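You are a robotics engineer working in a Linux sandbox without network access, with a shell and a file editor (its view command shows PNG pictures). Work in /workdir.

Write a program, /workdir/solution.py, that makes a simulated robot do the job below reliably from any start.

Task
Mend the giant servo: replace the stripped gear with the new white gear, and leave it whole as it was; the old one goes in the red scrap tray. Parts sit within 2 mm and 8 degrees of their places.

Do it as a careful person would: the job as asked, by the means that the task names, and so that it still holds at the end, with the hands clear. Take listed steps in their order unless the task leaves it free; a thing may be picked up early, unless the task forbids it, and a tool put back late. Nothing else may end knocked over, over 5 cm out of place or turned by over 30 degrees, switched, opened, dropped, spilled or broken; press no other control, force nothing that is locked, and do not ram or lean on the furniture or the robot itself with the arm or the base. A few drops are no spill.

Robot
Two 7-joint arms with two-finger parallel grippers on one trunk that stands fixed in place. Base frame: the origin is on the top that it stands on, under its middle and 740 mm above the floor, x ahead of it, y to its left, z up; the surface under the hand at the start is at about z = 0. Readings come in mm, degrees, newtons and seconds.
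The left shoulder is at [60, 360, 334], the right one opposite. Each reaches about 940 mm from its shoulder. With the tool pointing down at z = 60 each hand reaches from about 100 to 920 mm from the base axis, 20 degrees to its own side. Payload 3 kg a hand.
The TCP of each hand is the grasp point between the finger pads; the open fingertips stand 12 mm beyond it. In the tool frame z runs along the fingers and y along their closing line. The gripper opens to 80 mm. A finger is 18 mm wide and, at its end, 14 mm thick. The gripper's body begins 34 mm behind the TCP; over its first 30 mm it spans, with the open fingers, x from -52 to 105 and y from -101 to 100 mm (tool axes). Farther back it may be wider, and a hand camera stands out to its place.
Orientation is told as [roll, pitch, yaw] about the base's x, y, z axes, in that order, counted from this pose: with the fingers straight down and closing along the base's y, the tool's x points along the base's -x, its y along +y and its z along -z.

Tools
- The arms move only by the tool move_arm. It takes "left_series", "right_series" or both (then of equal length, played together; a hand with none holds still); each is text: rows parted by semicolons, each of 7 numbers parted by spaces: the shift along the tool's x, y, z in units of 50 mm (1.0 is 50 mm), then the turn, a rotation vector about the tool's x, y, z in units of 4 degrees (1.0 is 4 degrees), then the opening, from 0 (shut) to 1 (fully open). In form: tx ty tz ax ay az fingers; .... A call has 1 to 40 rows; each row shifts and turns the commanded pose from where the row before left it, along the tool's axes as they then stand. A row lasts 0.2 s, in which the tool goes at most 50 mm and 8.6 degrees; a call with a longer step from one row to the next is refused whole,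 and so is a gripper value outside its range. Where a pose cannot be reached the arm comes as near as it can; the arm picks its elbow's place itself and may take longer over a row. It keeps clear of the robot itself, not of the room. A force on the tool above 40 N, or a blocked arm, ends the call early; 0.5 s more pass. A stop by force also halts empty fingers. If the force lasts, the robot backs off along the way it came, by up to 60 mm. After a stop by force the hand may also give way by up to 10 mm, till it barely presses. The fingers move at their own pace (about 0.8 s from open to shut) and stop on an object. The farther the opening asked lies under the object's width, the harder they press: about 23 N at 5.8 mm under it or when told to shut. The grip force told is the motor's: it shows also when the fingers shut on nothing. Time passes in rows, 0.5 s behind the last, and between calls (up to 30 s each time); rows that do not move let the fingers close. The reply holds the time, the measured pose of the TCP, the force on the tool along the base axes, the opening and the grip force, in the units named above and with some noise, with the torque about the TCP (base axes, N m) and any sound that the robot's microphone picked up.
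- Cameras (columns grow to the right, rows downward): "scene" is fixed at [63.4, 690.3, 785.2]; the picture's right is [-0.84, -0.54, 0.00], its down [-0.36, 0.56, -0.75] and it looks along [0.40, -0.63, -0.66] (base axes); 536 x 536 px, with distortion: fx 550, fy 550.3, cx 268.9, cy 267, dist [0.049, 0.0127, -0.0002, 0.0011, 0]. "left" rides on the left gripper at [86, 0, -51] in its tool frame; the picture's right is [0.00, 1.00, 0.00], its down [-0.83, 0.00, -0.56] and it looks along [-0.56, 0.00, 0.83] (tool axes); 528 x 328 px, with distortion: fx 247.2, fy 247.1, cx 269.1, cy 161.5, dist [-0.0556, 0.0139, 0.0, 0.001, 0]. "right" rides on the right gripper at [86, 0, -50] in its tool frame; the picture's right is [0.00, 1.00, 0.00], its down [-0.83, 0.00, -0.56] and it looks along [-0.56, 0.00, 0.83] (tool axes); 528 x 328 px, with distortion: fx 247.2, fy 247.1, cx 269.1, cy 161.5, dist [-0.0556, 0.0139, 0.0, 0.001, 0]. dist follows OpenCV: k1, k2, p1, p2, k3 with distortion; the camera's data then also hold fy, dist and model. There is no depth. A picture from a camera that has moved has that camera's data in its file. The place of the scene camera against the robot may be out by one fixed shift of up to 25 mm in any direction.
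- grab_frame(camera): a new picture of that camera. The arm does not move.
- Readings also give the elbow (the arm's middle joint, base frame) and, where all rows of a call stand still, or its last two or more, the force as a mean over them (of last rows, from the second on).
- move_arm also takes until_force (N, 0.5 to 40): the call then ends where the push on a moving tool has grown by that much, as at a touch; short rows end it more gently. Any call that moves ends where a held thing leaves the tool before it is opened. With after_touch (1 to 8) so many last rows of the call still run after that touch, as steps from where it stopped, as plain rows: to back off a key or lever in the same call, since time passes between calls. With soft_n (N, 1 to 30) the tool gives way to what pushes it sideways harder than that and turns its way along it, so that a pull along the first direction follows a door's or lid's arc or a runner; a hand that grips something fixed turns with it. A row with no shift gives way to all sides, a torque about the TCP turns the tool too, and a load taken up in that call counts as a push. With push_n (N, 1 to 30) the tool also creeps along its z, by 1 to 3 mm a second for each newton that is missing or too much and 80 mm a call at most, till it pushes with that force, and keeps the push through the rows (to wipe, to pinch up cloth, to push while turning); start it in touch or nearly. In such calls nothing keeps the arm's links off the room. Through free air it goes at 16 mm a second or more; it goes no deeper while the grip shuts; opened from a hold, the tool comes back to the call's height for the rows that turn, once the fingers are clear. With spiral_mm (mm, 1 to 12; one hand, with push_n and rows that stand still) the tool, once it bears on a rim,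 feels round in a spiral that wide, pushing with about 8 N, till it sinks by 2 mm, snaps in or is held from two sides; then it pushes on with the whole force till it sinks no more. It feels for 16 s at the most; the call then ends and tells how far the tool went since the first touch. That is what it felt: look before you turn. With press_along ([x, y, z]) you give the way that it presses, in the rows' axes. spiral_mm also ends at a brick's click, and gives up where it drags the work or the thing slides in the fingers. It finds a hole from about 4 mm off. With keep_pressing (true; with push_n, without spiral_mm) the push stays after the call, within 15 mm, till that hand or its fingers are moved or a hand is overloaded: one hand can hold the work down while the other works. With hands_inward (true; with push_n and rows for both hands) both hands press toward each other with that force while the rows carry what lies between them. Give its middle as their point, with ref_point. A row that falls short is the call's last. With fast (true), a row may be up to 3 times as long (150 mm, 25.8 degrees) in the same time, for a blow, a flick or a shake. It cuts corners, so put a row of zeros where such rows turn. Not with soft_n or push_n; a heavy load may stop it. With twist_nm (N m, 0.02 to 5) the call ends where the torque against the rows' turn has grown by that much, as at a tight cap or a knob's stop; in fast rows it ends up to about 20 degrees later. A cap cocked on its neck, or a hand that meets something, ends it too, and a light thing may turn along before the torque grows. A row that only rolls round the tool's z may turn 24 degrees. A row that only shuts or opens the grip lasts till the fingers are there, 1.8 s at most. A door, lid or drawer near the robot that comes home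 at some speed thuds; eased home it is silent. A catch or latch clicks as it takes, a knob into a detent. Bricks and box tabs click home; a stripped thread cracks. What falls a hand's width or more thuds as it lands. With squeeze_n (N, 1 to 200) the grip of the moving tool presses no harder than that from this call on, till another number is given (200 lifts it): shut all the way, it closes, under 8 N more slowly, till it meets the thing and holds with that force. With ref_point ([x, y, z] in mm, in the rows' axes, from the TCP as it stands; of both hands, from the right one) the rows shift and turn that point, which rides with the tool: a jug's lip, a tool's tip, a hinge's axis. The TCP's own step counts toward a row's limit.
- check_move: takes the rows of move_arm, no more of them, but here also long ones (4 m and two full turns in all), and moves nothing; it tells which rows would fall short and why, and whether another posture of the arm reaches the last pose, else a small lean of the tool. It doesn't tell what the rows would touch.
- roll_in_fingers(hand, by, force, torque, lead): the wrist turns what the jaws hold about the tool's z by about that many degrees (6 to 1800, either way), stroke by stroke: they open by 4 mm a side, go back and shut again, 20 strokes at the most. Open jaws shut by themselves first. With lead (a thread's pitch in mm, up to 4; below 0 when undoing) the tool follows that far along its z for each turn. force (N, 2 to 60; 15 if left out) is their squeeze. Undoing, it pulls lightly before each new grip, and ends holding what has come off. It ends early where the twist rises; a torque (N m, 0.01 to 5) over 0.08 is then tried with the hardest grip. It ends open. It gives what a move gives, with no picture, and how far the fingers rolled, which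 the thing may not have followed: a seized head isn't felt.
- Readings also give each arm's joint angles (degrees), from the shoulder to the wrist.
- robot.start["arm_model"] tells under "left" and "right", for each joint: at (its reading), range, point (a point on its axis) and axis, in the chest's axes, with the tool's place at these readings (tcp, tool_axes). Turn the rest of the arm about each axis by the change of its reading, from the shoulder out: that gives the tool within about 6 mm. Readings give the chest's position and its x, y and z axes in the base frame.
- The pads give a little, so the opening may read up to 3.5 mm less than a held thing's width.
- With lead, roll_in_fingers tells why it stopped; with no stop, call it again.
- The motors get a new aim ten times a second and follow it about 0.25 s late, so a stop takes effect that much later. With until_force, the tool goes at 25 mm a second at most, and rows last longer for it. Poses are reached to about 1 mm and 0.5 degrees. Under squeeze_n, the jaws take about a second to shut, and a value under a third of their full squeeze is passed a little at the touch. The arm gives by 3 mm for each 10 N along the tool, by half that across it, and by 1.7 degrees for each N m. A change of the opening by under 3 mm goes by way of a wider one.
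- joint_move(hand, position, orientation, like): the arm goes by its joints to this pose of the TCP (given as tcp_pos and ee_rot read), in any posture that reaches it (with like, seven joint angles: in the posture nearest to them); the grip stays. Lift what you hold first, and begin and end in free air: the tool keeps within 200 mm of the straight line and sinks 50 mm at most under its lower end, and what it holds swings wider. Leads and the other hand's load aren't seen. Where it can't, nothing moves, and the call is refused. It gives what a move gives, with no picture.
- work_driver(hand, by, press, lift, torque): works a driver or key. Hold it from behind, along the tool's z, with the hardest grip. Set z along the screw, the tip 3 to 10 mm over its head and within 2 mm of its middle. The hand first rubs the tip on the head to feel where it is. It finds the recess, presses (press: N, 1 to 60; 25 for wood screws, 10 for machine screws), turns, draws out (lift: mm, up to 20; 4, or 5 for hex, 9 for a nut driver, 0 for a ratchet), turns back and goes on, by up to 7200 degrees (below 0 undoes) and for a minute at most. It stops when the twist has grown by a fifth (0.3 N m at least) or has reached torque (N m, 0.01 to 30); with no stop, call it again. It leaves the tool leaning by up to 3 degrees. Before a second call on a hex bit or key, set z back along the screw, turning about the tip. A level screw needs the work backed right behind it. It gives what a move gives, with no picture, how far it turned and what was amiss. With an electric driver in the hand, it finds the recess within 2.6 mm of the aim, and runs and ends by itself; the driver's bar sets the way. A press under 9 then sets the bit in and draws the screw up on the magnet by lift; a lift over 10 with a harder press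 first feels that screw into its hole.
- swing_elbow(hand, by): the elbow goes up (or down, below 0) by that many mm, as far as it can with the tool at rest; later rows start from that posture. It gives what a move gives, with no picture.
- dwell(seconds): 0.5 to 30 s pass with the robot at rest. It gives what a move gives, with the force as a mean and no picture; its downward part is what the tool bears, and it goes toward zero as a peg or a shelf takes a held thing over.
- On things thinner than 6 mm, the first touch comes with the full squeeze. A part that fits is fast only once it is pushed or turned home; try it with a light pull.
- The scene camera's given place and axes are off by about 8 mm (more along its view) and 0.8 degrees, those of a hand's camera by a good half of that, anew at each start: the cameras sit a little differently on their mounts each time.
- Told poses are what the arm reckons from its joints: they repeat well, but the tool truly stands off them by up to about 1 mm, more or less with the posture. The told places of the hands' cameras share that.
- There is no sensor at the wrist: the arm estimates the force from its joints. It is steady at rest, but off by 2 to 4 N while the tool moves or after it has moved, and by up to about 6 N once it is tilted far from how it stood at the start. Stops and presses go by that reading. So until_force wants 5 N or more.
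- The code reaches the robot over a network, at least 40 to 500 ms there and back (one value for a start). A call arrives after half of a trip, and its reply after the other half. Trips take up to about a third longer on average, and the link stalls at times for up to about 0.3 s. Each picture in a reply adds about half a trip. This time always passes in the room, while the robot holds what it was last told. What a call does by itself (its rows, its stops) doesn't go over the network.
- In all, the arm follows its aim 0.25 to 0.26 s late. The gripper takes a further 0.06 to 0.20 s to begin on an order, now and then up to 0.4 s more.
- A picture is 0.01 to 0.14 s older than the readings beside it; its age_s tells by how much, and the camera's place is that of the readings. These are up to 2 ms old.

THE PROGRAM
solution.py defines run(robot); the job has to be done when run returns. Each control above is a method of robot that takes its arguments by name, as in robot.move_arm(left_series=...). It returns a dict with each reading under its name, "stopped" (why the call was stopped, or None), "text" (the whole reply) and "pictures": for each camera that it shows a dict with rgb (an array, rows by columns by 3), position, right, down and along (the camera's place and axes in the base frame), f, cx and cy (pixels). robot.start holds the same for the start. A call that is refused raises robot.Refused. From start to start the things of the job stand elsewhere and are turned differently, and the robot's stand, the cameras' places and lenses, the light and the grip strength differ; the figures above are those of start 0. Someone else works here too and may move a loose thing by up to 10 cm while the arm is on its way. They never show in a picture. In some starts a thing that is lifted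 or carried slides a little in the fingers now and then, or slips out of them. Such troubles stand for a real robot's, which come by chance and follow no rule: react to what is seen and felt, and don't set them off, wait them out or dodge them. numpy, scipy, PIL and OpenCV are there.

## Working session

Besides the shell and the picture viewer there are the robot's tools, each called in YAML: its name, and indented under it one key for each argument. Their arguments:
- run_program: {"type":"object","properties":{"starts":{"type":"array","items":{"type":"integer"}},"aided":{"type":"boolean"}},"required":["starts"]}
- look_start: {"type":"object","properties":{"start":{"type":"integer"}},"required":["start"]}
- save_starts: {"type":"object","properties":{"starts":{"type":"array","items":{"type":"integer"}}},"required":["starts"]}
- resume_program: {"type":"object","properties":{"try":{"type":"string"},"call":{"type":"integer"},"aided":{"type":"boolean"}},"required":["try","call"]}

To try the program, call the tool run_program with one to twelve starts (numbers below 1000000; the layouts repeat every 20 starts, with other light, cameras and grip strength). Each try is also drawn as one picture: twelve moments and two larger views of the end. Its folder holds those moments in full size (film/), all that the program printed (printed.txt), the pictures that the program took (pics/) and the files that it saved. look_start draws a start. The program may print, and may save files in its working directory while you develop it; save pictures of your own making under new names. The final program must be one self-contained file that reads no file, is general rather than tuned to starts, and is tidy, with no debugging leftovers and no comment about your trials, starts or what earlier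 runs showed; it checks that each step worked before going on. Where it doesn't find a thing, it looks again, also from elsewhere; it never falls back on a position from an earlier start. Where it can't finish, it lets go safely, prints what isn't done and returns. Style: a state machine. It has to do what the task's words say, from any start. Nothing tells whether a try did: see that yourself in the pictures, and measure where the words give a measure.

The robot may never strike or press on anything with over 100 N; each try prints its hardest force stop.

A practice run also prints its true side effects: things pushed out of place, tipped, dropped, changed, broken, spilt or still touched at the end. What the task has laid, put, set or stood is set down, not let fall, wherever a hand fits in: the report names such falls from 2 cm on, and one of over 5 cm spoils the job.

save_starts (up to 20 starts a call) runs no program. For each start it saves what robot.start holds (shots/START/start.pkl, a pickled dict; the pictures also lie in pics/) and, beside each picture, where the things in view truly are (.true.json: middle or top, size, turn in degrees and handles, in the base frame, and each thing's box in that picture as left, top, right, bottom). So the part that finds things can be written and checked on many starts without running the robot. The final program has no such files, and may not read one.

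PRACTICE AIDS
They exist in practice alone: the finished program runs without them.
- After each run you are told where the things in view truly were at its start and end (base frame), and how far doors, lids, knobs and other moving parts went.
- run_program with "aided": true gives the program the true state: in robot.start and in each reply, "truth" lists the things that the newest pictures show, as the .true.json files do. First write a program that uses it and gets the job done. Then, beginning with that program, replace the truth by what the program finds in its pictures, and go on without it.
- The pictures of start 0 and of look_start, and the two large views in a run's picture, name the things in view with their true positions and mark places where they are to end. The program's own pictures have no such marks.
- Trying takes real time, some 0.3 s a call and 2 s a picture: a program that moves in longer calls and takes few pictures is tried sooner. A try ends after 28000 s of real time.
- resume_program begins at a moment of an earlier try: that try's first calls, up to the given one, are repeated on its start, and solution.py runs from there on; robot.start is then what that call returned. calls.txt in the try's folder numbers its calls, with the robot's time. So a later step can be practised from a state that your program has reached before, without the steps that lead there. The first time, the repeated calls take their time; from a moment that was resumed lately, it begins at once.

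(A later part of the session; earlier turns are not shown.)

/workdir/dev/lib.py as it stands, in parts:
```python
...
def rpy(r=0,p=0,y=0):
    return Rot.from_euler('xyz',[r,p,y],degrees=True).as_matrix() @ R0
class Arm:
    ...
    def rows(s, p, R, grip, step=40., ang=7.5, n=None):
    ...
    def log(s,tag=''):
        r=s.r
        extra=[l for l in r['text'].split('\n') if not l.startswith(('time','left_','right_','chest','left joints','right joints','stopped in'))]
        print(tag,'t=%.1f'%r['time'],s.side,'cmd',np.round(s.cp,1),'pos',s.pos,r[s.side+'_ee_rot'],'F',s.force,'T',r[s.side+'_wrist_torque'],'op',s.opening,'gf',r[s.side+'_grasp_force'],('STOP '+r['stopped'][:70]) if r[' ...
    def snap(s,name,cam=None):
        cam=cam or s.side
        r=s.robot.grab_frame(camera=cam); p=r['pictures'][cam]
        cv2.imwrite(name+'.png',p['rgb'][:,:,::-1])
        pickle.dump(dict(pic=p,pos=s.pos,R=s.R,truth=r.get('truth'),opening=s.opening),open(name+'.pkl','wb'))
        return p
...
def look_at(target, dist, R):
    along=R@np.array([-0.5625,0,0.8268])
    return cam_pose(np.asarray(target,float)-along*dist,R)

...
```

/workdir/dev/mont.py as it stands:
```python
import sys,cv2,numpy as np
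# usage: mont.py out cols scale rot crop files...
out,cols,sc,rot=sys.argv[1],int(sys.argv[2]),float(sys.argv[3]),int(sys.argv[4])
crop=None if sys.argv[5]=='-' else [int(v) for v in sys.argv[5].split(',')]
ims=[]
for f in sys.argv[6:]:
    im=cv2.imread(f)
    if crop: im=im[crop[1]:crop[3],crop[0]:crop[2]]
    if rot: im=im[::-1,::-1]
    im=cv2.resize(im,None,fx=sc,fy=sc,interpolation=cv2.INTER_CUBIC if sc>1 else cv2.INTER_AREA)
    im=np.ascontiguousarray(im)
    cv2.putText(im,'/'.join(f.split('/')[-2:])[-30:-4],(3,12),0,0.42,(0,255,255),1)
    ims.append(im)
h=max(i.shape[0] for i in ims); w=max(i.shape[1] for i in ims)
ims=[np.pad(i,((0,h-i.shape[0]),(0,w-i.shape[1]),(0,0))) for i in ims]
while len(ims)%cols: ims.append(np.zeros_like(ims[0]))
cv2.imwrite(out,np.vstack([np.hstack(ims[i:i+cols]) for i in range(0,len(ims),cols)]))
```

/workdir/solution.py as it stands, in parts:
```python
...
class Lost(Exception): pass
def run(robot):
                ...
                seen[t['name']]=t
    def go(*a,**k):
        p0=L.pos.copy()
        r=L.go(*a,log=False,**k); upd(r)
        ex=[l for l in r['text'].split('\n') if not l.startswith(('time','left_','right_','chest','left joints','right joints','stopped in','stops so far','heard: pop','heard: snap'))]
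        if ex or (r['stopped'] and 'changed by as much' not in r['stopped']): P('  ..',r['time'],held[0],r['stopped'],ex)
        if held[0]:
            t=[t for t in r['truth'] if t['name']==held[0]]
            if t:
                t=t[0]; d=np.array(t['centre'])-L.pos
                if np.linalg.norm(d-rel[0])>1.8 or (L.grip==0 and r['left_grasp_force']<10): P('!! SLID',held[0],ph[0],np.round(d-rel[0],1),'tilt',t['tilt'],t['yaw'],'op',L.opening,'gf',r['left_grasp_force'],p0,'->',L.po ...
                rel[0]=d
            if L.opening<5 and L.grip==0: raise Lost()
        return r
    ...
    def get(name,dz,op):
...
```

```bash
cd /workdir; for d in runs/012_*; do echo == $d; grep -E '!!|\.\.|LOST|GIVE|DONE' $d/log.txt | head -8 | cut -c1-170; done
```

```text
== runs/012_start10
DONE
== runs/012_start11
DONE
== runs/012_start12
  .. 22.6 red servo arm stopped in row 5 (left hand): the force on the tool passed its limit at 40 N (the readings are from after the stop); the commanded pose is now the
DONE
== runs/012_start13
DONE
== runs/012_start14
DONE
== runs/012_start15
  .. 154.8 white gear stopped in row 12 (left hand): the force on the tool passed its limit at 40 N (the readings are from after the stop); the commanded pose is now the 
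  .. 252.1 gear cover stopped in row 15 (left hand): the force on the tool passed its limit at 40 N (the readings are from after the stop); the commanded pose is now the 
!! SLID red servo arm lift [  0.1   0.4 -50.1] tilt 0 -111.0 op 17.3 gf 0.0 [393.7 305.3  50.5] -> [393.6 304.9  75.6] t 265.0
  .. 266.2 red servo arm stopped in row 3 (left hand): the held thing left the tool; the commanded pose is now the measured one []
!! SLID red servo arm lift [  0.3  -0.7 -14.5] tilt 0 -111.0 op 0.0 gf 29.4 [393.6 304.9  75.6] -> [393.3 305.6  90.1] t 266.2
LOST red servo arm [394.0, 305.0, 19.0] tilt 0 servo [307.  91.]
DONE
== runs/012_start4
!! MOVED stripped gear [365.0, -78.0, 25.0] -> [326.0, -79.0, 31.0] -70.0 -72.0 tilt 33 t 120.4 approach white gear [ 287.5 -120.    43.6]
!! MOVED red scrap tray [366.0, -78.0, 25.0] -> [353.0, -79.0, 48.0] -1.0 -2.0 tilt 33 t 120.4 approach white gear [ 287.5 -120.    43.6]
!! MOVED stripped gear [326.0, -79.0, 31.0] -> [334.0, -79.0, 23.0] -72.0 -69.0 tilt 0 t 121.7 lift [ 286.8 -118.6   62.6]
!! MOVED red scrap tray [353.0, -79.0, 48.0] -> [365.0, -79.0, 23.0] -2.0 -3.0 tilt 0 t 121.7 lift [ 286.8 -118.6   62.6]
!! MOVED brass gear [441.0, 325.0, 20.0] -> [467.0, 373.0, 20.0] -90.0 -94.0 tilt 0 t 157.3 approach brass gear [442.2 325.5  57.9]
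!! MOVED brass gear [467.0, 373.0, 20.0] -> [481.0, 400.0, 20.0] -94.0 -96.0 tilt 0 t 158.6 approach brass gear [440.7 325.2 151.6]
DONE
== runs/012_start6
DONE
== runs/012_start8
DONE
== runs/012_start9
!! MOVED brass gear [442.0, 425.0, 20.0] -> [485.0, 390.0, 20.0] -90.0 -102.0 tilt 0 t 140.8 approach brass gear [441.5 425.1  56.3]
DONE
```

```bash
cd /workdir
cat > dev/e8.py <<'EOF'
def run(robot):
    L=Arm(robot,'left'); Rr=Arm(robot,'right')
    Rr.go([350,-400,350],log=False)
    S=np.array([356.6,40,0.])
    R=rpy(0,0,-90)
    go=lambda *a,**k: L.go(*a,log=False,hold=1,**k)
    go(S+[40,100,250],R)
    f=open('reach.txt','w')
    for yaw in (-90,-135,-180,-270,-45,0):
        line=[]
        for y in (160,220,280,340,400,460):
            best=None
            for x in range(360,150,-15):
                cp,cR=L.cp.copy(),L.cR.copy(); rows=[]
                for a in np.linspace(-90,yaw,3)[1:]: rows+=L.rows(L.cp,rpy(0,0,a),1,n=1)
                for p in ([x,y,150],[x,y,26]): rows+=L.rows(p,L.cR,1,n=1)
                L.cp,L.cR=cp,cR
                if 'every row' in robot.check_move(left_series=';'.join(rows))['text']: best=x
                else: break
            line.append(best)
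        print(yaw,line,file=f,flush=True)
    def tour(tag,C,yaws,dist,tilts=(0,)):
        for yaw in yaws:
            for t in tilts:
                Rk=rpy(0,0,yaw)@Rot.from_euler('y',t,degrees=True).as_matrix()
                p=look_at(C,dist,Rk); p[2]=max(p[2],C[2]+50)
                go(p,Rk); L.snap(f'{tag}_{-yaw}_{t}')
    tour('closed',S+[0,0,90],(-90,-135,-180,-225,-270,-45,0),165)
    go(S+[0,0,200],R)
    go(S+[0,16,150],R)
    for g in (1,0.75,0.5,0.25,0):
        go(grip=g); go(); go(); L.snap(f'fing_{g}')
    go(grip=0.45)
    def mv(y,z,dz,op,park):
        go(S+[0,y,150],R,grip=op); go(S+[0,y,z],step=10); L.go(grip=0,hold=4,log=False); L.snap(f'grip_{int(z)}_{int(dz)}')
        go(S+[0,y,130+dz],step=10); L.snap(f'lift_{int(z)}_{int(dz)}'); P=S+[*park,0]
        go(P+[0,0,130+dz]); go(P+[0,0,17+dz]); L.go(P+[0,0,9+dz],until_force=6,step=1,log=False); L.go(grip=op,hold=3,log=False); go(P+[0,0,150])
    mv(16,124,14,0.45,(60,200)); mv(0,98,28,0.8,(60,110))
    tour('open',S+[0,0,90],(-90,-180,-270,0),140)
    go(S+[0,0,200],R)
    mv(16,114,21,0.35,(10,170)); mv(-5.7,104.5,19.5,0.35,(10,230)); mv(16,98,18,0.35,(60,270))
    go(grip=1)
    tour('bare',S+[0,0,90],(-90,-135,-180,-270,0),140)
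    go(S+[20,100,200],R)
    tour('parts',S+[30,190,25],(-90,-135,-180),150)
    go(S+[20,200,160],R)
    tour('gears',S+[15,210,15],(-90,-180),125)
    go(S+[0,200,200],R); go(S+[0,-100,200],R)
    tour('tray',S+[0,-140,30],(-90,-45,0),190)
EOF
cat dev/lib.py dev/e8.py > solution.py
```

```text
(no output)
```

run_program:
  starts: [11]
  aided: true

```text
start 11: the program ran to its end; ended at 178 s after 316 calls; force stops 3, the hardest at 48 N; side effects: none; picture: runs/013_start11/film.png
truly, at the start (base frame, mm): white gear middle [287.0, -120.0, 27.0], turned -90.0 degrees; gear cover middle [357.0, 40.0, 89.0], turned -90.0 degrees; red servo arm middle [357.0, 56.0, 117.0], turned -90.0 degrees; red scrap tray top [405.0, -80.0, 16.0], turned 8.0 degrees; servo leaflet middle [646.0, 17.0, 133.0], turned -92.0 degrees; red scrap tray middle [405.0, -80.0, 23.0], turned 8.0 degrees; clamped giant servo middle [357.0, 40.0, 66.0], turned -90.0 degrees; servo project board middle [357.0, 40.0, 14.0], turned -90.0 degrees
truly, at the end (base frame, mm): white gear middle [287.0, -120.0, 27.0], turned -90.0 degrees; gear cover middle [369.0, 45.0, 89.0], turned -109.0 degrees; red scrap tray top [405.0, -80.0, 16.0], turned 8.0 degrees; red scrap tray middle [405.0, -80.0, 23.0], turned 8.0 degrees; clamped giant servo middle [369.0, 45.0, 66.0], turned -108.0 degrees; servo project board middle [357.0, 40.0, 14.0], turned -90.0 degrees; servo leaflet middle [646.0, 17.0, 133.0], turned -92.0 degrees
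```

```bash
cd /workdir; d=$(ls -d runs/* | tail -1); echo $d; cat $d/reach.txt; ls $d/*.png | wc -l; python3 dev/mont.py /tmp/m.png 3 1.15 1 - $d/closed_180_0.png $d/closed_270_0.png $d/bare_135_0.png $d/parts_90_0.png $d/gears_180_0.png $d/tray_90_0.png;  python3 dev/mont.py /tmp/m2.png 2 4 1 300,200,528,328 $d/fing_1.png $d/fing_0.5.png
```

```text
runs/013_start11
-90 [225, 285, 315, 330, 330, 315]
-135 [225, 285, 315, 330, 330, 345]
-180 [225, 285, 345, 360, 360, 345]
-270 [300, 360, None, None, None, None]
-45 [225, 285, 315, 330, 330, 315]
0 [225, 285, 315, 330, 330, 315]
40
```

View /tmp/m.png

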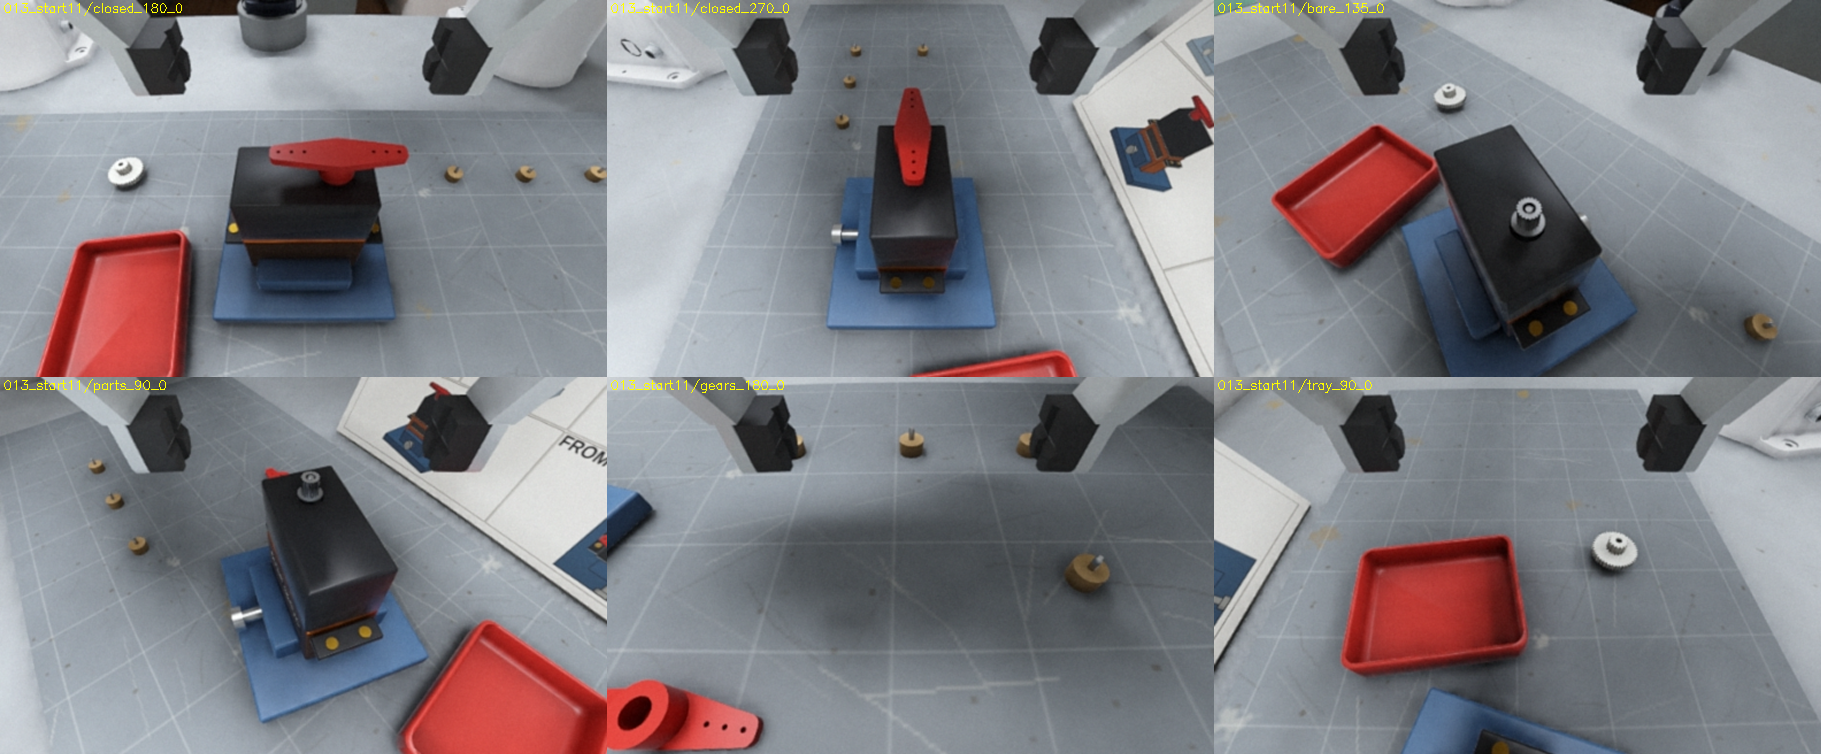

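View /tmp/m2.png

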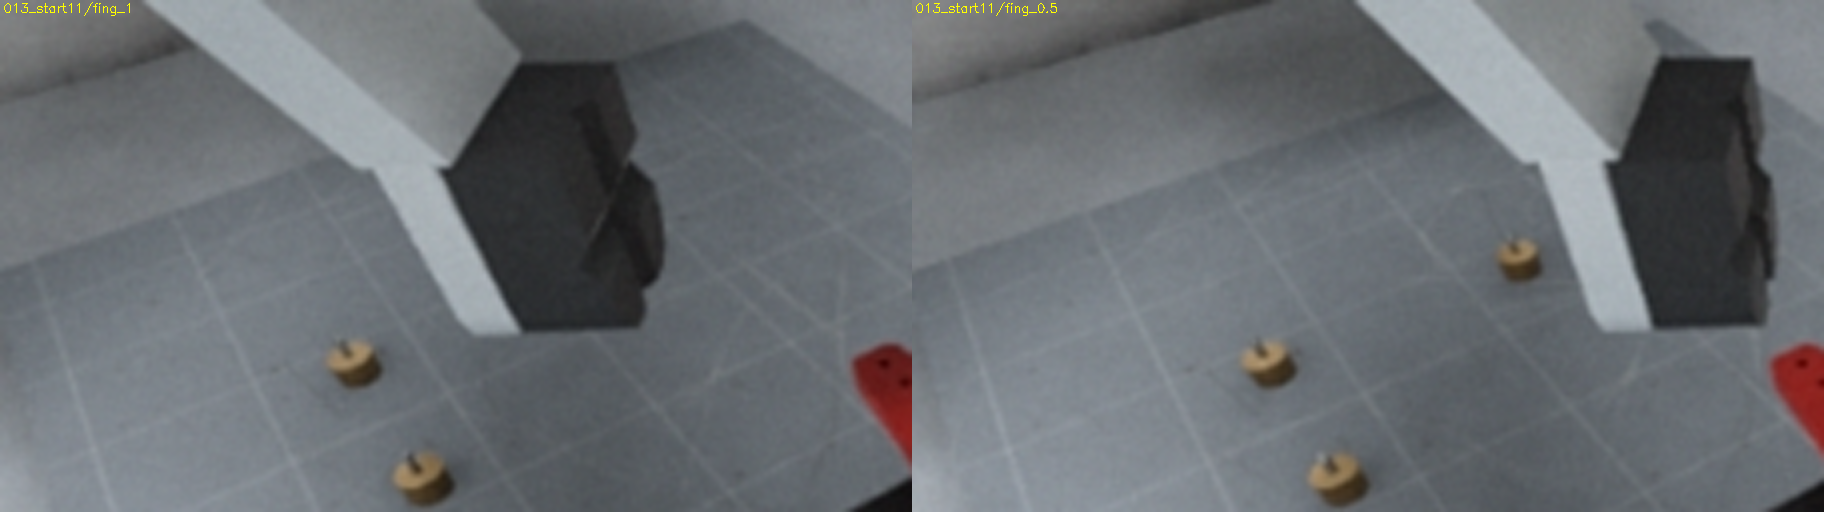

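```bash
cd /workdir
python3 - <<'EOF'
s=open('dev/e8.py').read()
a=s.index("    f=open('reach.txt'"); b=s.index("    def tour(")
s=s[:a]+s[b:]
s=s.replace("(-90,-135,-180,-225,-270,-45,0)","(-90,-135,-180,-225,-135,-45,0)").replace("(-90,-180,-270,0)","(-90,-180,-225,-135,-45,0)").replace("(-90,-135,-180,-270,0)","(-90,-135,-180,-225,-135,-45,0)")
s=s.replace("    go(S+[20,200,160],R)\n","    go(S+[20,200,160],R)\n")
s=s.replace("    go=lambda *a,**k: L.go(*a,log=False,hold=1,**k)\n","""    def go(*a,**k):
        r=L.go(*a,log=False,hold=1,**k)
        if r['stopped'] or 'out of reach' in r['text']: L.log()
""")
open('dev/e8.py','w').write(s)
EOF
cat dev/lib.py dev/e8.py > solution.py
```

```text
(no output)
```

run_program:
  starts: [16]
  aided: true

```text
start 16: the program ran to its end; ended at 190 s after 142 calls; force stops 0; side effects: none; picture: runs/014_start16/film.png
truly, at the start (base frame, mm): white gear middle [287.0, -120.0, 27.0], turned -90.0 degrees; gear cover middle [357.0, 40.0, 89.0], turned -90.0 degrees; red servo arm middle [357.0, 56.0, 117.0], turned -90.0 degrees; red scrap tray top [244.0, -204.0, 16.0], turned -162.0 degrees; servo leaflet middle [642.0, 58.0, 133.0], turned -92.0 degrees; red scrap tray middle [244.0, -204.0, 23.0], turned -162.0 degrees; clamped giant servo middle [357.0, 40.0, 66.0], turned -90.0 degrees; servo project board middle [357.0, 40.0, 14.0], turned -90.0 degrees
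truly, at the end (base frame, mm): black gear middle [356.0, 35.0, 80.0], turned -90.0 degrees; white gear middle [287.0, -120.0, 27.0], turned -90.0 degrees; gear cover middle [416.0, 150.0, 31.0], turned -90.0 degrees; red scrap tray top [244.0, -204.0, 16.0], turned -162.0 degrees; clamped giant servo middle [357.0, 41.0, 66.0], turned -90.0 degrees; red scrap tray middle [244.0, -204.0, 23.0], turned -162.0 degrees; servo project board middle [357.0, 40.0, 14.0], turned -90.0 degrees; servo leaflet middle [642.0, 58.0, 133.0], turned -92.0 degrees
```

```bash
cd /workdir; d=$(ls -d runs/* | tail -1); echo $d; ls $d/*.png | xargs -n1 basename | tr '\n' ' '; python3 dev/mont.py /tmp/m.png 3 1.15 1 - $d/closed_0_0.png $d/open_180_0.png $d/bare_135_0.png $d/parts_135_0.png $d/gears_180_0.png $d/tray_90_0.png
```

```text
runs/014_start16
bare_0_0.png bare_135_0.png bare_180_0.png bare_225_0.png bare_45_0.png bare_90_0.png closed_0_0.png closed_135_0.png closed_180_0.png closed_225_0.png closed_45_0.png closed_90_0.png film.png fing_0.25.png fing_0.5.png fing_0.75.png fing_0.png fing_1.png gears_180_0.png gears_90_0.png grip_104_19.png grip_114_21.png grip_124_14.png grip_98_18.png grip_98_28.png lift_104_19.png lift_114_21.png lift_124_14.png lift_98_18.png lift_98_28.png open_0_0.png open_135_0.png open_180_0.png open_225_0.png open_45_0.png open_90_0.png parts_135_0.png parts_180_0.png parts_90_0.png tray_0_0.png tray_45_0.png tray_90_0.png 
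```

View /tmp/m.png

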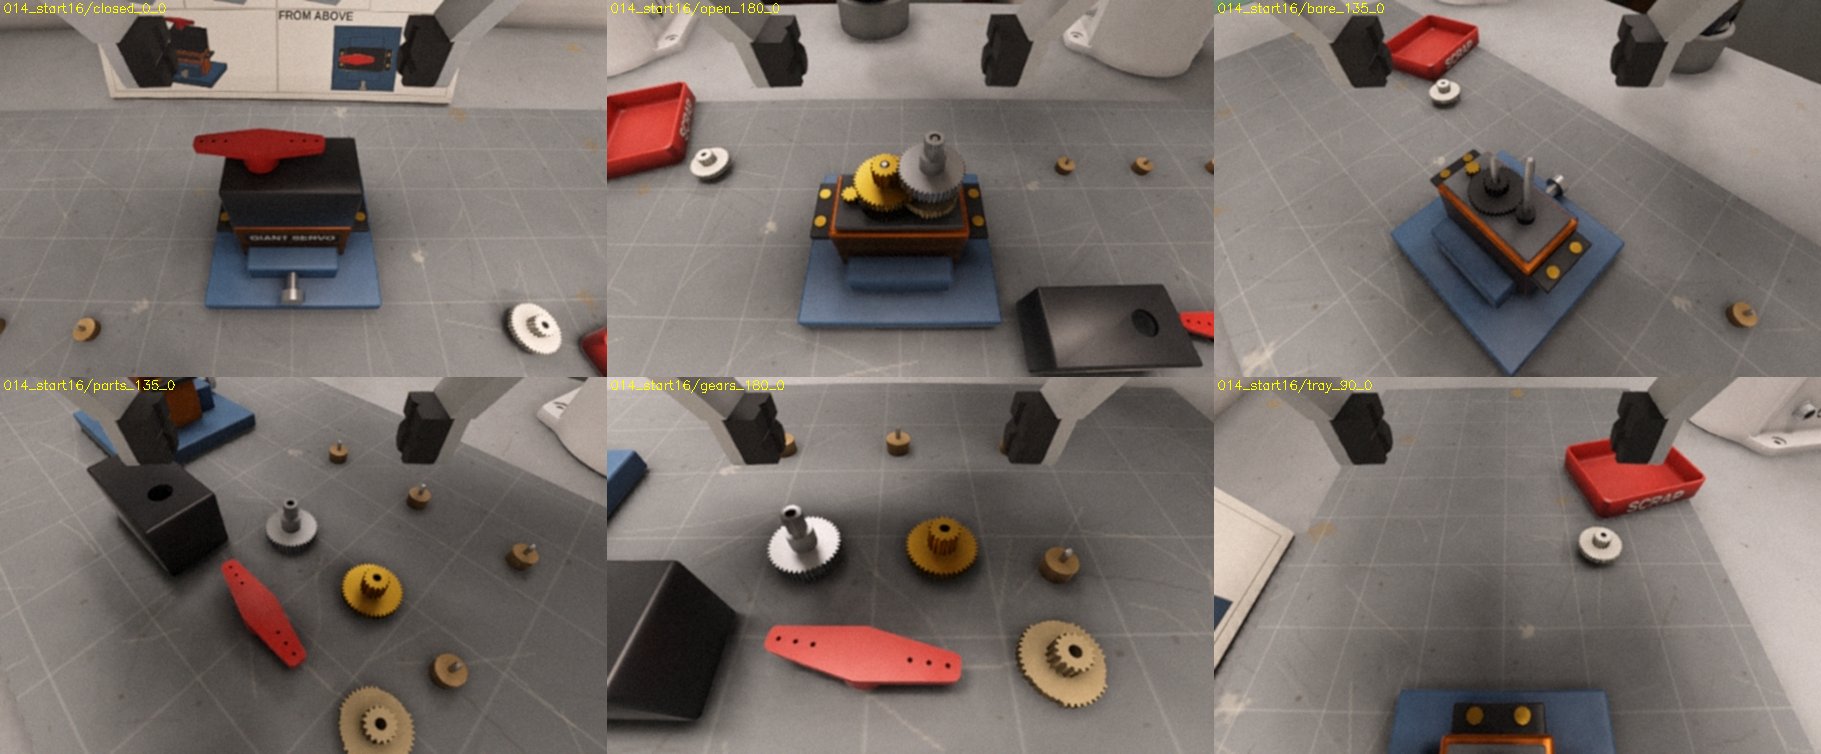

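```bash
cd /workdir
mkdir -p src; cat > src/10_geometry.py <<'EOF'
# ---------------------------------------------------------------- geometry

DOWN = np.diag([-1.0, 1.0, -1.0])


def turn(axis, degrees):
    axis = np.asarray(axis, float)
    return Rotation.from_rotvec(axis / np.linalg.norm(axis) * degrees, degrees=True).as_matrix()


def about_z(degrees):
    c, s = math.cos(math.radians(degrees)), math.sin(math.radians(degrees))
    return np.array([[c, -s, 0.0], [s, c, 0.0], [0.0, 0.0, 1.0]])


def wrap(degrees, period=360.0):
    return (degrees + period / 2) % period - period / 2


def norm(v):
    return float(np.linalg.norm(v))


class Pose:
    """A rigid placement: position p in mm and rotation matrix R."""

    def __init__(self, p=(0, 0, 0), R=None):
        self.p = np.array(p, float)
        self.R = np.eye(3) if R is None else np.array(R, float)

    def __call__(self, points):
        return np.asarray(points, float) @ self.R.T + self.p

    def __mul__(self, other):
        return Pose(self(other.p), self.R @ other.R)

    def inv(self):
        return Pose(-self.R.T @ self.p, self.R.T)

    def shifted(self, dx=0.0, dy=0.0, dz=0.0):
        return Pose(self.p + [dx, dy, dz], self.R)

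    def at_height(self, z):
        return Pose([self.p[0], self.p[1], z], self.R)

    def nudged(self, d):
        """Shifted by d[:3] and turned about its own origin by the rotation vector d[3:] (degrees)."""
        return Pose(self.p + d[:3], cv2.Rodrigues(np.radians(np.asarray(d[3:], float)))[0] @ self.R)

    @property
    def yaw(self):
        return math.degrees(math.atan2(-self.R[0, 1], self.R[1, 1]))

    @property
    def tilt(self):
        return math.degrees(math.acos(np.clip(self.R[2, 2], -1, 1)))


class Solid:
    """A convex body between two counter-clockwise outlines, with points sampled along its edges.

    `edges` names those worth looking for in a picture: b(ottom), t(op), s(ides), o(utline of a round side).
    """

    def __init__(self, low, high, edges="bts", spacing=2.0, solid=True):
        low, high = np.asarray(low, float), np.asarray(high, float)
        self.corners = np.vstack([low, high])
        self.solid = solid
        ahead = np.roll(np.arange(len(low)), -1)
        sides = np.cross(low[ahead] - low, high - low)
        sides /= np.linalg.norm(sides, axis=1, keepdims=True)
        up = np.array([0.0, 0.0, 1.0])
        self.normals = np.vstack([sides, up, -up])
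        self.offsets = np.einsum("ij,ij->i", self.normals, np.vstack([low, high[0], low[0]]))
        self.centre = self.corners.mean(0)
        self.radius = np.linalg.norm(self.corners - self.centre, axis=1).max()
        self.samples = []
        for i, j in enumerate(ahead):
            if "b" in edges:
                self._sample(low[i], low[j], sides[i], -up, False, spacing)
            if "t" in edges:
                self._sample(high[i], high[j], sides[i], up, False, spacing)
            if "s" in edges or "o" in edges:
                self._sample(low[j], high[j], sides[i], sides[j], "o" in edges, spacing)

    def _sample(self, a, b, face, other_face, outline_only, spacing):
        n = max(1, int(round(norm(b - a) / spacing)))
        for f in (np.arange(n) + 0.5) / n:
            self.samples.append([*(a + f * (b - a)), *((b - a) / norm(b - a)), *face, *other_face, outline_only])

    def hides(self, eye, points, margin):
        """Which of the points lie behind this body (grown by `margin`) as seen from `eye`."""
        rays = points - eye
        length = np.linalg.norm(rays, axis=1)
        rays = rays / length[:, None]
        to_centre = self.centre - eye
        hidden = to_centre @ to_centre - (rays @ to_centre) ** 2 < (self.radius + abs(margin)) ** 2
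        near = np.flatnonzero(hidden)
        slope = rays[near] @ self.normals.T
        slope[np.abs(slope) < 1e-9] = 1e-9
        reach = (self.offsets + margin - self.normals @ eye) / slope
        enter = np.where(slope < 0, reach, 0).max(1)
        leave = np.where(slope > 0, reach, np.inf).min(1)
        hidden[near] = (enter < leave) & (enter < length[near])
        return hidden

    def gap(self, points):
        """A lower bound of each point's distance from the body, negative inside."""
        return (points @ self.normals.T - self.offsets).max(1)


def prism(outline, z0, z1, edges="bts", **options):
    outline = np.asarray(outline, float)
    return Solid(np.c_[outline, np.full(len(outline), z0)], np.c_[outline, np.full(len(outline), z1)], edges, **options)


def rectangle(x0, x1, y0, y1):
    return np.array([(x0, y0), (x1, y0), (x1, y1), (x0, y1)], float)


def box(x0, x1, y0, y1, z0, z1, edges="bts", **options):
    return prism(rectangle(x0, x1, y0, y1), z0, z1, edges, **options)


def cylinder(r, z0, z1, edges="bto", at=(0, 0), **options):
    n = 32 if r > 10 else 20 if r > 4 else 12
    angles = np.arange(n) * 2 * np.pi / n
    outline = np.c_[np.cos(angles), np.sin(angles)] * r / math.cos(math.pi / n)
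    return prism(outline + at, z0, z1, edges, **options)


def ring(r, z, at=(0, 0), underside=False):
    """A circle drawn on a face, such as the mouth of a hole."""
    mark = cylinder(r, z - 0.01, z + 0.01, "t", at, solid=False)
    for sample in mark.samples:
        sample[6:12] = [0, 0, -1 if underside else 1] * 2
    return mark


class Model:
    """The shape of a thing in its own frame."""

    def __init__(self, *solids):
        samples = np.array([s for solid in solids for s in solid.samples], float).reshape(-1, 13)
        self.points, self.tangents = samples[:, 0:3], samples[:, 3:6]
        self.faces, self.other_faces, self.outline_only = samples[:, 6:9], samples[:, 9:12], samples[:, 12] > 0
        self.solids = [s for s in solids if s.solid]
        self.corners = np.vstack([s.corners for s in self.solids])

    def hides(self, eye, points, margin):
        hidden = np.zeros(len(points), bool)
        for solid in self.solids:
            hidden |= solid.hides(eye, points, margin)
        return hidden

    def edges_seen_from(self, eye):
        rays = eye - self.points
        front = np.einsum("ij,ij->i", rays, self.faces) > 0
        other = np.einsum("ij,ij->i", rays, self.other_faces) > 0
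        index = np.flatnonzero(np.where(self.outline_only, front != other, front | other))
        return index[~self.hides(eye, self.points[index], -0.15)]

    def gap(self, points):
        return np.min([s.gap(points) for s in self.solids], axis=0)

    def lowest(self, pose):
        return pose(self.corners)[:, 2].min()

    def highest(self, pose):
        return pose(self.corners)[:, 2].max()


EOF
cat > src/30_vision.py <<'EOF'
# ---------------------------------------------------------------- pictures and edge fitting

class View:
    """One picture with its camera; `mount` corrects the told camera pose in the camera's own axes."""

    def __init__(self, picture, tool=None, opening=None):
        self.rgb = picture["rgb"]
        self.height, self.width = self.rgb.shape[:2]
        axes = np.column_stack([picture["right"], picture["down"], picture["along"]])
        self.told = Pose(picture["position"], Rotation.from_matrix(axes).as_matrix())
        self.camera = self.told
        self.focal = np.array([picture["f"], picture.get("fy", picture["f"])])
        self.middle = np.array([picture["cx"], picture["cy"]])
        self.distortion = np.array(picture.get("dist", np.zeros(5)), float)
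        self.tool, self.opening = tool, opening
        self.smooth = cv2.GaussianBlur(self.rgb.astype(np.float32), (0, 0), 0.7)
        self.gradient = [cv2.Sobel(self.smooth, cv2.CV_32F, *order, ksize=1) / 2 for order in ((1, 0), (0, 1))]

    def mount(self, correction):
        self.camera = self.told * correction
        return self

    def project(self, points):
        local = (np.asarray(points, float) - self.camera.p) @ self.camera.R
        depth = np.maximum(local[..., 2], 1.0)
        x, y = np.clip(local[..., 0] / depth, -2, 2), np.clip(local[..., 1] / depth, -2, 2)
        k1, k2, p1, p2, k3 = self.distortion
        r2 = x * x + y * y
        scale = 1 + r2 * (k1 + r2 * (k2 + r2 * k3))
        return np.stack([x * scale + 2 * p1 * x * y + p2 * (r2 + 2 * x * x),
                         y * scale + p1 * (r2 + 2 * y * y) + 2 * p2 * x * y], -1) * self.focal + self.middle

    def on_plane(self, pixels, z):
        """Where the rays through the pixels meet the level plane at height z."""
        matrix = np.array([[self.focal[0], 0, self.middle[0]], [0, self.focal[1], self.middle[1]], [0, 0, 1]])
        flat = cv2.undistortPoints(np.asarray(pixels, float).reshape(-1, 1, 2), matrix, self.distortion)[:, 0]
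        rays = np.c_[flat, np.ones(len(flat))] @ self.camera.R.T
        return self.camera.p + rays * ((z - self.camera.p[2]) / np.minimum(rays[:, 2], -1e-3))[:, None]

    def shows(self, pixels, border=3):
        return np.all((pixels >= border) & (pixels <= np.array([self.width, self.height]) - 1 - border), axis=-1)

    def fingers(self):
        if self.tool is None:
            return []
        return [(FINGER, self.tool * Pose([0, side * self.opening / 2, 0], about_z(90 - 90 * side))) for side in (1, -1)]

    def hidden(self, points, things, margin=0.5):
        hidden = np.zeros(len(points), bool)
        for model, pose in things:
            back = pose.inv()
            hidden |= model.hides(back(self.camera.p), back(points), margin)
        return hidden

    def edges(self, model, pose, others):
        """The model's edge points that this picture should show, their pixels and their normals there."""
        index = model.edges_seen_from(pose.inv()(self.camera.p))
        points = pose(model.points[index])
        pixels = self.project(points)
        along = self.project(points + 0.2 * model.tangents[index] @ pose.R.T) - pixels
        length = np.linalg.norm(along, axis=1)
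        keep = self.shows(pixels) & (length > 0.04) & ~self.hidden(points, others)
        normals = along[keep][:, ::-1] * [1, -1] / length[keep, None]
        return index[keep], pixels[keep], normals

    def contrast(self, pixels, normals, offsets):
        """Signed colour gradient across each edge point, at the given offsets along its normal."""
        total = 0
        for aside in (-1.2, 0, 1.2):
            at = pixels[:, None] + normals[:, None] * offsets[:, None] + aside * (normals[:, ::-1] * [1, -1])[:, None]
            at = at.astype(np.float32)
            for axis in (0, 1):
                total = total + normals[:, axis, None, None] * cv2.remap(
                    self.gradient[axis], at[..., 0], at[..., 1], cv2.INTER_LINEAR, borderMode=cv2.BORDER_CONSTANT)
        return total / 3

    def edge_candidates(self, pixels, normals, reach):
        """Offsets along the normals at which the picture has an edge, and how clear each is (0 to 1)."""
        offsets = np.arange(-reach - 1.0, reach + 1.1)
        strength = np.linalg.norm(self.contrast(pixels, normals, offsets), axis=2)
        before, here, after = strength[:, :-2], strength[:, 1:-1], strength[:, 2:]
        peak = (here >= before) & (here > after)
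        shift = 0.5 * (before - after) / np.minimum(before - 2 * here + after, -1e-6)
        return offsets[1:-1] + np.clip(shift, -0.5, 0.5), peak * here ** 2 / (here ** 2 + FAINT_EDGE ** 2)


FAINT_EDGE = 7.0
COARSE, MEDIUM, FINE = (10, 7, 5, 3, 2, 2), (6, 4, 3, 2, 2), (3, 2, 2)


def fit_edges(arrange, doubt, reaches=MEDIUM):
    """Find the parameters that lay model edges on picture edges.

    arrange(x) lists (view, model, pose, other things) for the parameters x, whose prior is 0 +- doubt.
    Returns x and the share of the model edges that found a picture edge.
    """
    doubt = np.asarray(doubt, float)
    x = np.zeros(len(doubt))
    share = 0.0
    for reach in reaches:
        sights = []
        for number, (view, model, pose, others) in enumerate(arrange(x)):
            index, pixels, normals = view.edges(model, pose, others)
            if len(index):
                sights.append((number, index, pixels, normals, *view.edge_candidates(pixels, normals, reach)))
        if sum(len(s[1]) for s in sights) < 12:
            return x, 0.0

        def moved(y):
            scene = arrange(y)
            return np.concatenate([
                np.einsum("ij,ij->i", scene[n][0].project(scene[n][2](scene[n][1].points[index])) - pixels, normals)
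                for n, index, pixels, normals, _, _ in sights])

        offsets, clarity = np.vstack([s[4] for s in sights]), np.vstack([s[5] for s in sights])
        jacobian = np.column_stack([moved(x + 0.01 * unit) / 0.01 for unit in np.eye(len(x))])
        step = np.zeros(len(x))
        for width in np.geomspace(reach * 0.55, max(0.55, reach * 0.22), 6):
            miss = offsets - (jacobian @ step)[:, None]
            likeness = clarity * np.exp(-0.5 * (miss / width) ** 2)
            likeness /= likeness.sum(1, keepdims=True) + 0.15
            weight = likeness.sum(1) / (4 * max(width, 0.7)) ** 2
            target = (likeness * offsets).sum(1) / np.maximum(likeness.sum(1), 1e-9)
            step = np.linalg.solve(jacobian.T @ (weight[:, None] * jacobian) + np.diag(doubt ** -2),
                                   jacobian.T @ (weight * target) - x / doubt ** 2)
        x = x + step
        miss = offsets - (jacobian @ step)[:, None]
        share = float((clarity * np.exp(-0.5 * (miss / 0.9) ** 2)).max(1).mean())
    return x, share


EOF
cat > dev/v.py <<'EOF'
import sys,glob,pickle,math,time,os
import numpy as np, cv2
from scipy.spatial.transform import Rotation
def _load(*names):
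    for n in names: exec(compile(open('/workdir/src/'+n).read(),n,'exec'),globals())
_load('10_geometry.py','30_vision.py')
def loadview(path):
    d=pickle.load(open(path,'rb')); v=View(d['pic'],Pose(d['pos'],d['R']),d['opening']); v.truth=d.get('truth'); v.name=os.path.basename(path)[:-4]; return v
def overlay(v,items,sc=3,crop=None,rot=True):
    im=cv2.resize(v.rgb[:,:,::-1],None,fx=sc,fy=sc,interpolation=cv2.INTER_CUBIC); allp=[]
    for m,p,o in items:
        idx,px,nr=v.edges(m,p,o); allp.append(px)
        for q in px: cv2.circle(im,tuple(np.round(((q+0.5)*sc-0.5)*16).astype(int).tolist()),14,(0,255,0),-1,cv2.LINE_AA,4)
    if crop:
        c=np.vstack(allp); c=((c.min(0)+c.max(0))/2*sc).astype(int); w,h=crop
        x0=int(np.clip(c[0]-w//2,0,max(0,im.shape[1]-w))); y0=int(np.clip(c[1]-h//2,0,max(0,im.shape[0]-h))); im=im[y0:y0+h,x0:x0+w]
    im=np.ascontiguousarray(im[::-1,::-1] if rot else im)
    cv2.putText(im,getattr(v,'name',''),(3,14),0,0.5,(0,255,255),1)
    return im
def tile(ims,cols,out='/tmp/m.png'):
    h=max(i.shape[0] for i in ims); w=max(i.shape[1] for i in ims)
    ims=[np.pad(i,((0,h-i.shape[0]),(0,w-i.shape[1]),(0,0))) for i in ims]
    while len(ims)%cols: ims.append(np.zeros_like(ims[0]))
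    cv2.imwrite(out,np.vstack([np.hstack(ims[i:i+cols]) for i in range(0,len(ims),cols)]))
np.set_printoptions(precision=2,suppress=True,linewidth=170)
EOF
cat > dev/m1.py <<'EOF'
exec(open('/workdir/dev/v.py').read())
FINGER=Model(box(-9,9,0,14,-12,12))
D='runs/014_start16/'
vs=[loadview(p) for p in sorted(glob.glob(D+'closed_*.pkl'))]
M=Model(box(-55,55,-60,60,0,8,'t'),box(-20,20,-36.5,36.5,58,96))
S=Pose([356.6,40,12])
def arr(x):
    c=Pose().nudged(x[:6]); s=S.nudged([x[6],x[7],0,0,0,x[8]])
    return [(v.mount(c),M,s,v.fingers()) for v in vs]
x,sh=fit_edges(arr,[4,4,5,.6,.6,.6,2,2,1],(14,10,7,5,3,2,2)); print(x,sh)
np.save('/tmp/x16.npy',x)
c=Pose().nudged(x[:6]); s=S.nudged([x[6],x[7],0,0,0,x[8]])
print('told mount',[(v.tool.inv()*v.told).p for v in vs[:3]])
ims=[overlay(v,[(M,s,v.fingers())],3,(600,560)) for v in [vs[0],vs[1],vs[5]]]
# orthographic side views of the bare servo
def ortho(v,o,ex,ey,w,h,sc=5):
    g=np.mgrid[0:h*sc,0:w*sc]/sc
    P=s(np.array(o)+g[1][...,None]*np.array(ex)+g[0][...,None]*np.array(ey))
    px=v.mount(c).project(P).astype(np.float32)
    im=cv2.remap(v.rgb[:,:,::-1],px[...,0],px[...,1],cv2.INTER_CUBIC)
    for k in range(0,w,10): cv2.line(im,(k*sc,0),(k*sc,10),(0,255,0),1)
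    for k in range(0,h,10): cv2.line(im,(0,k*sc),(10,k*sc),(0,255,0),1)
    return im
for n in ('bare_0_0','bare_180_0','bare_90_0'):
    v=loadview(D+n+'.pkl').mount(c); ims.append(overlay(v,[(Model(box(-55,55,-60,60,0,8,'t')),s,v.fingers())],3,(600,640)))
tile(ims,3)
EOF
python3 dev/m1.py
```

```text
[-4.   -4.66 -3.67 -0.09  0.25  0.29  0.46 -0.03 -0.2 ] 0.4843402043104314
told mount [array([ 86.43,  -0.6 , -50.2 ]), array([ 85.47,   0.5 , -50.25]), array([ 85.98,   0.41, -50.2 ])]
```

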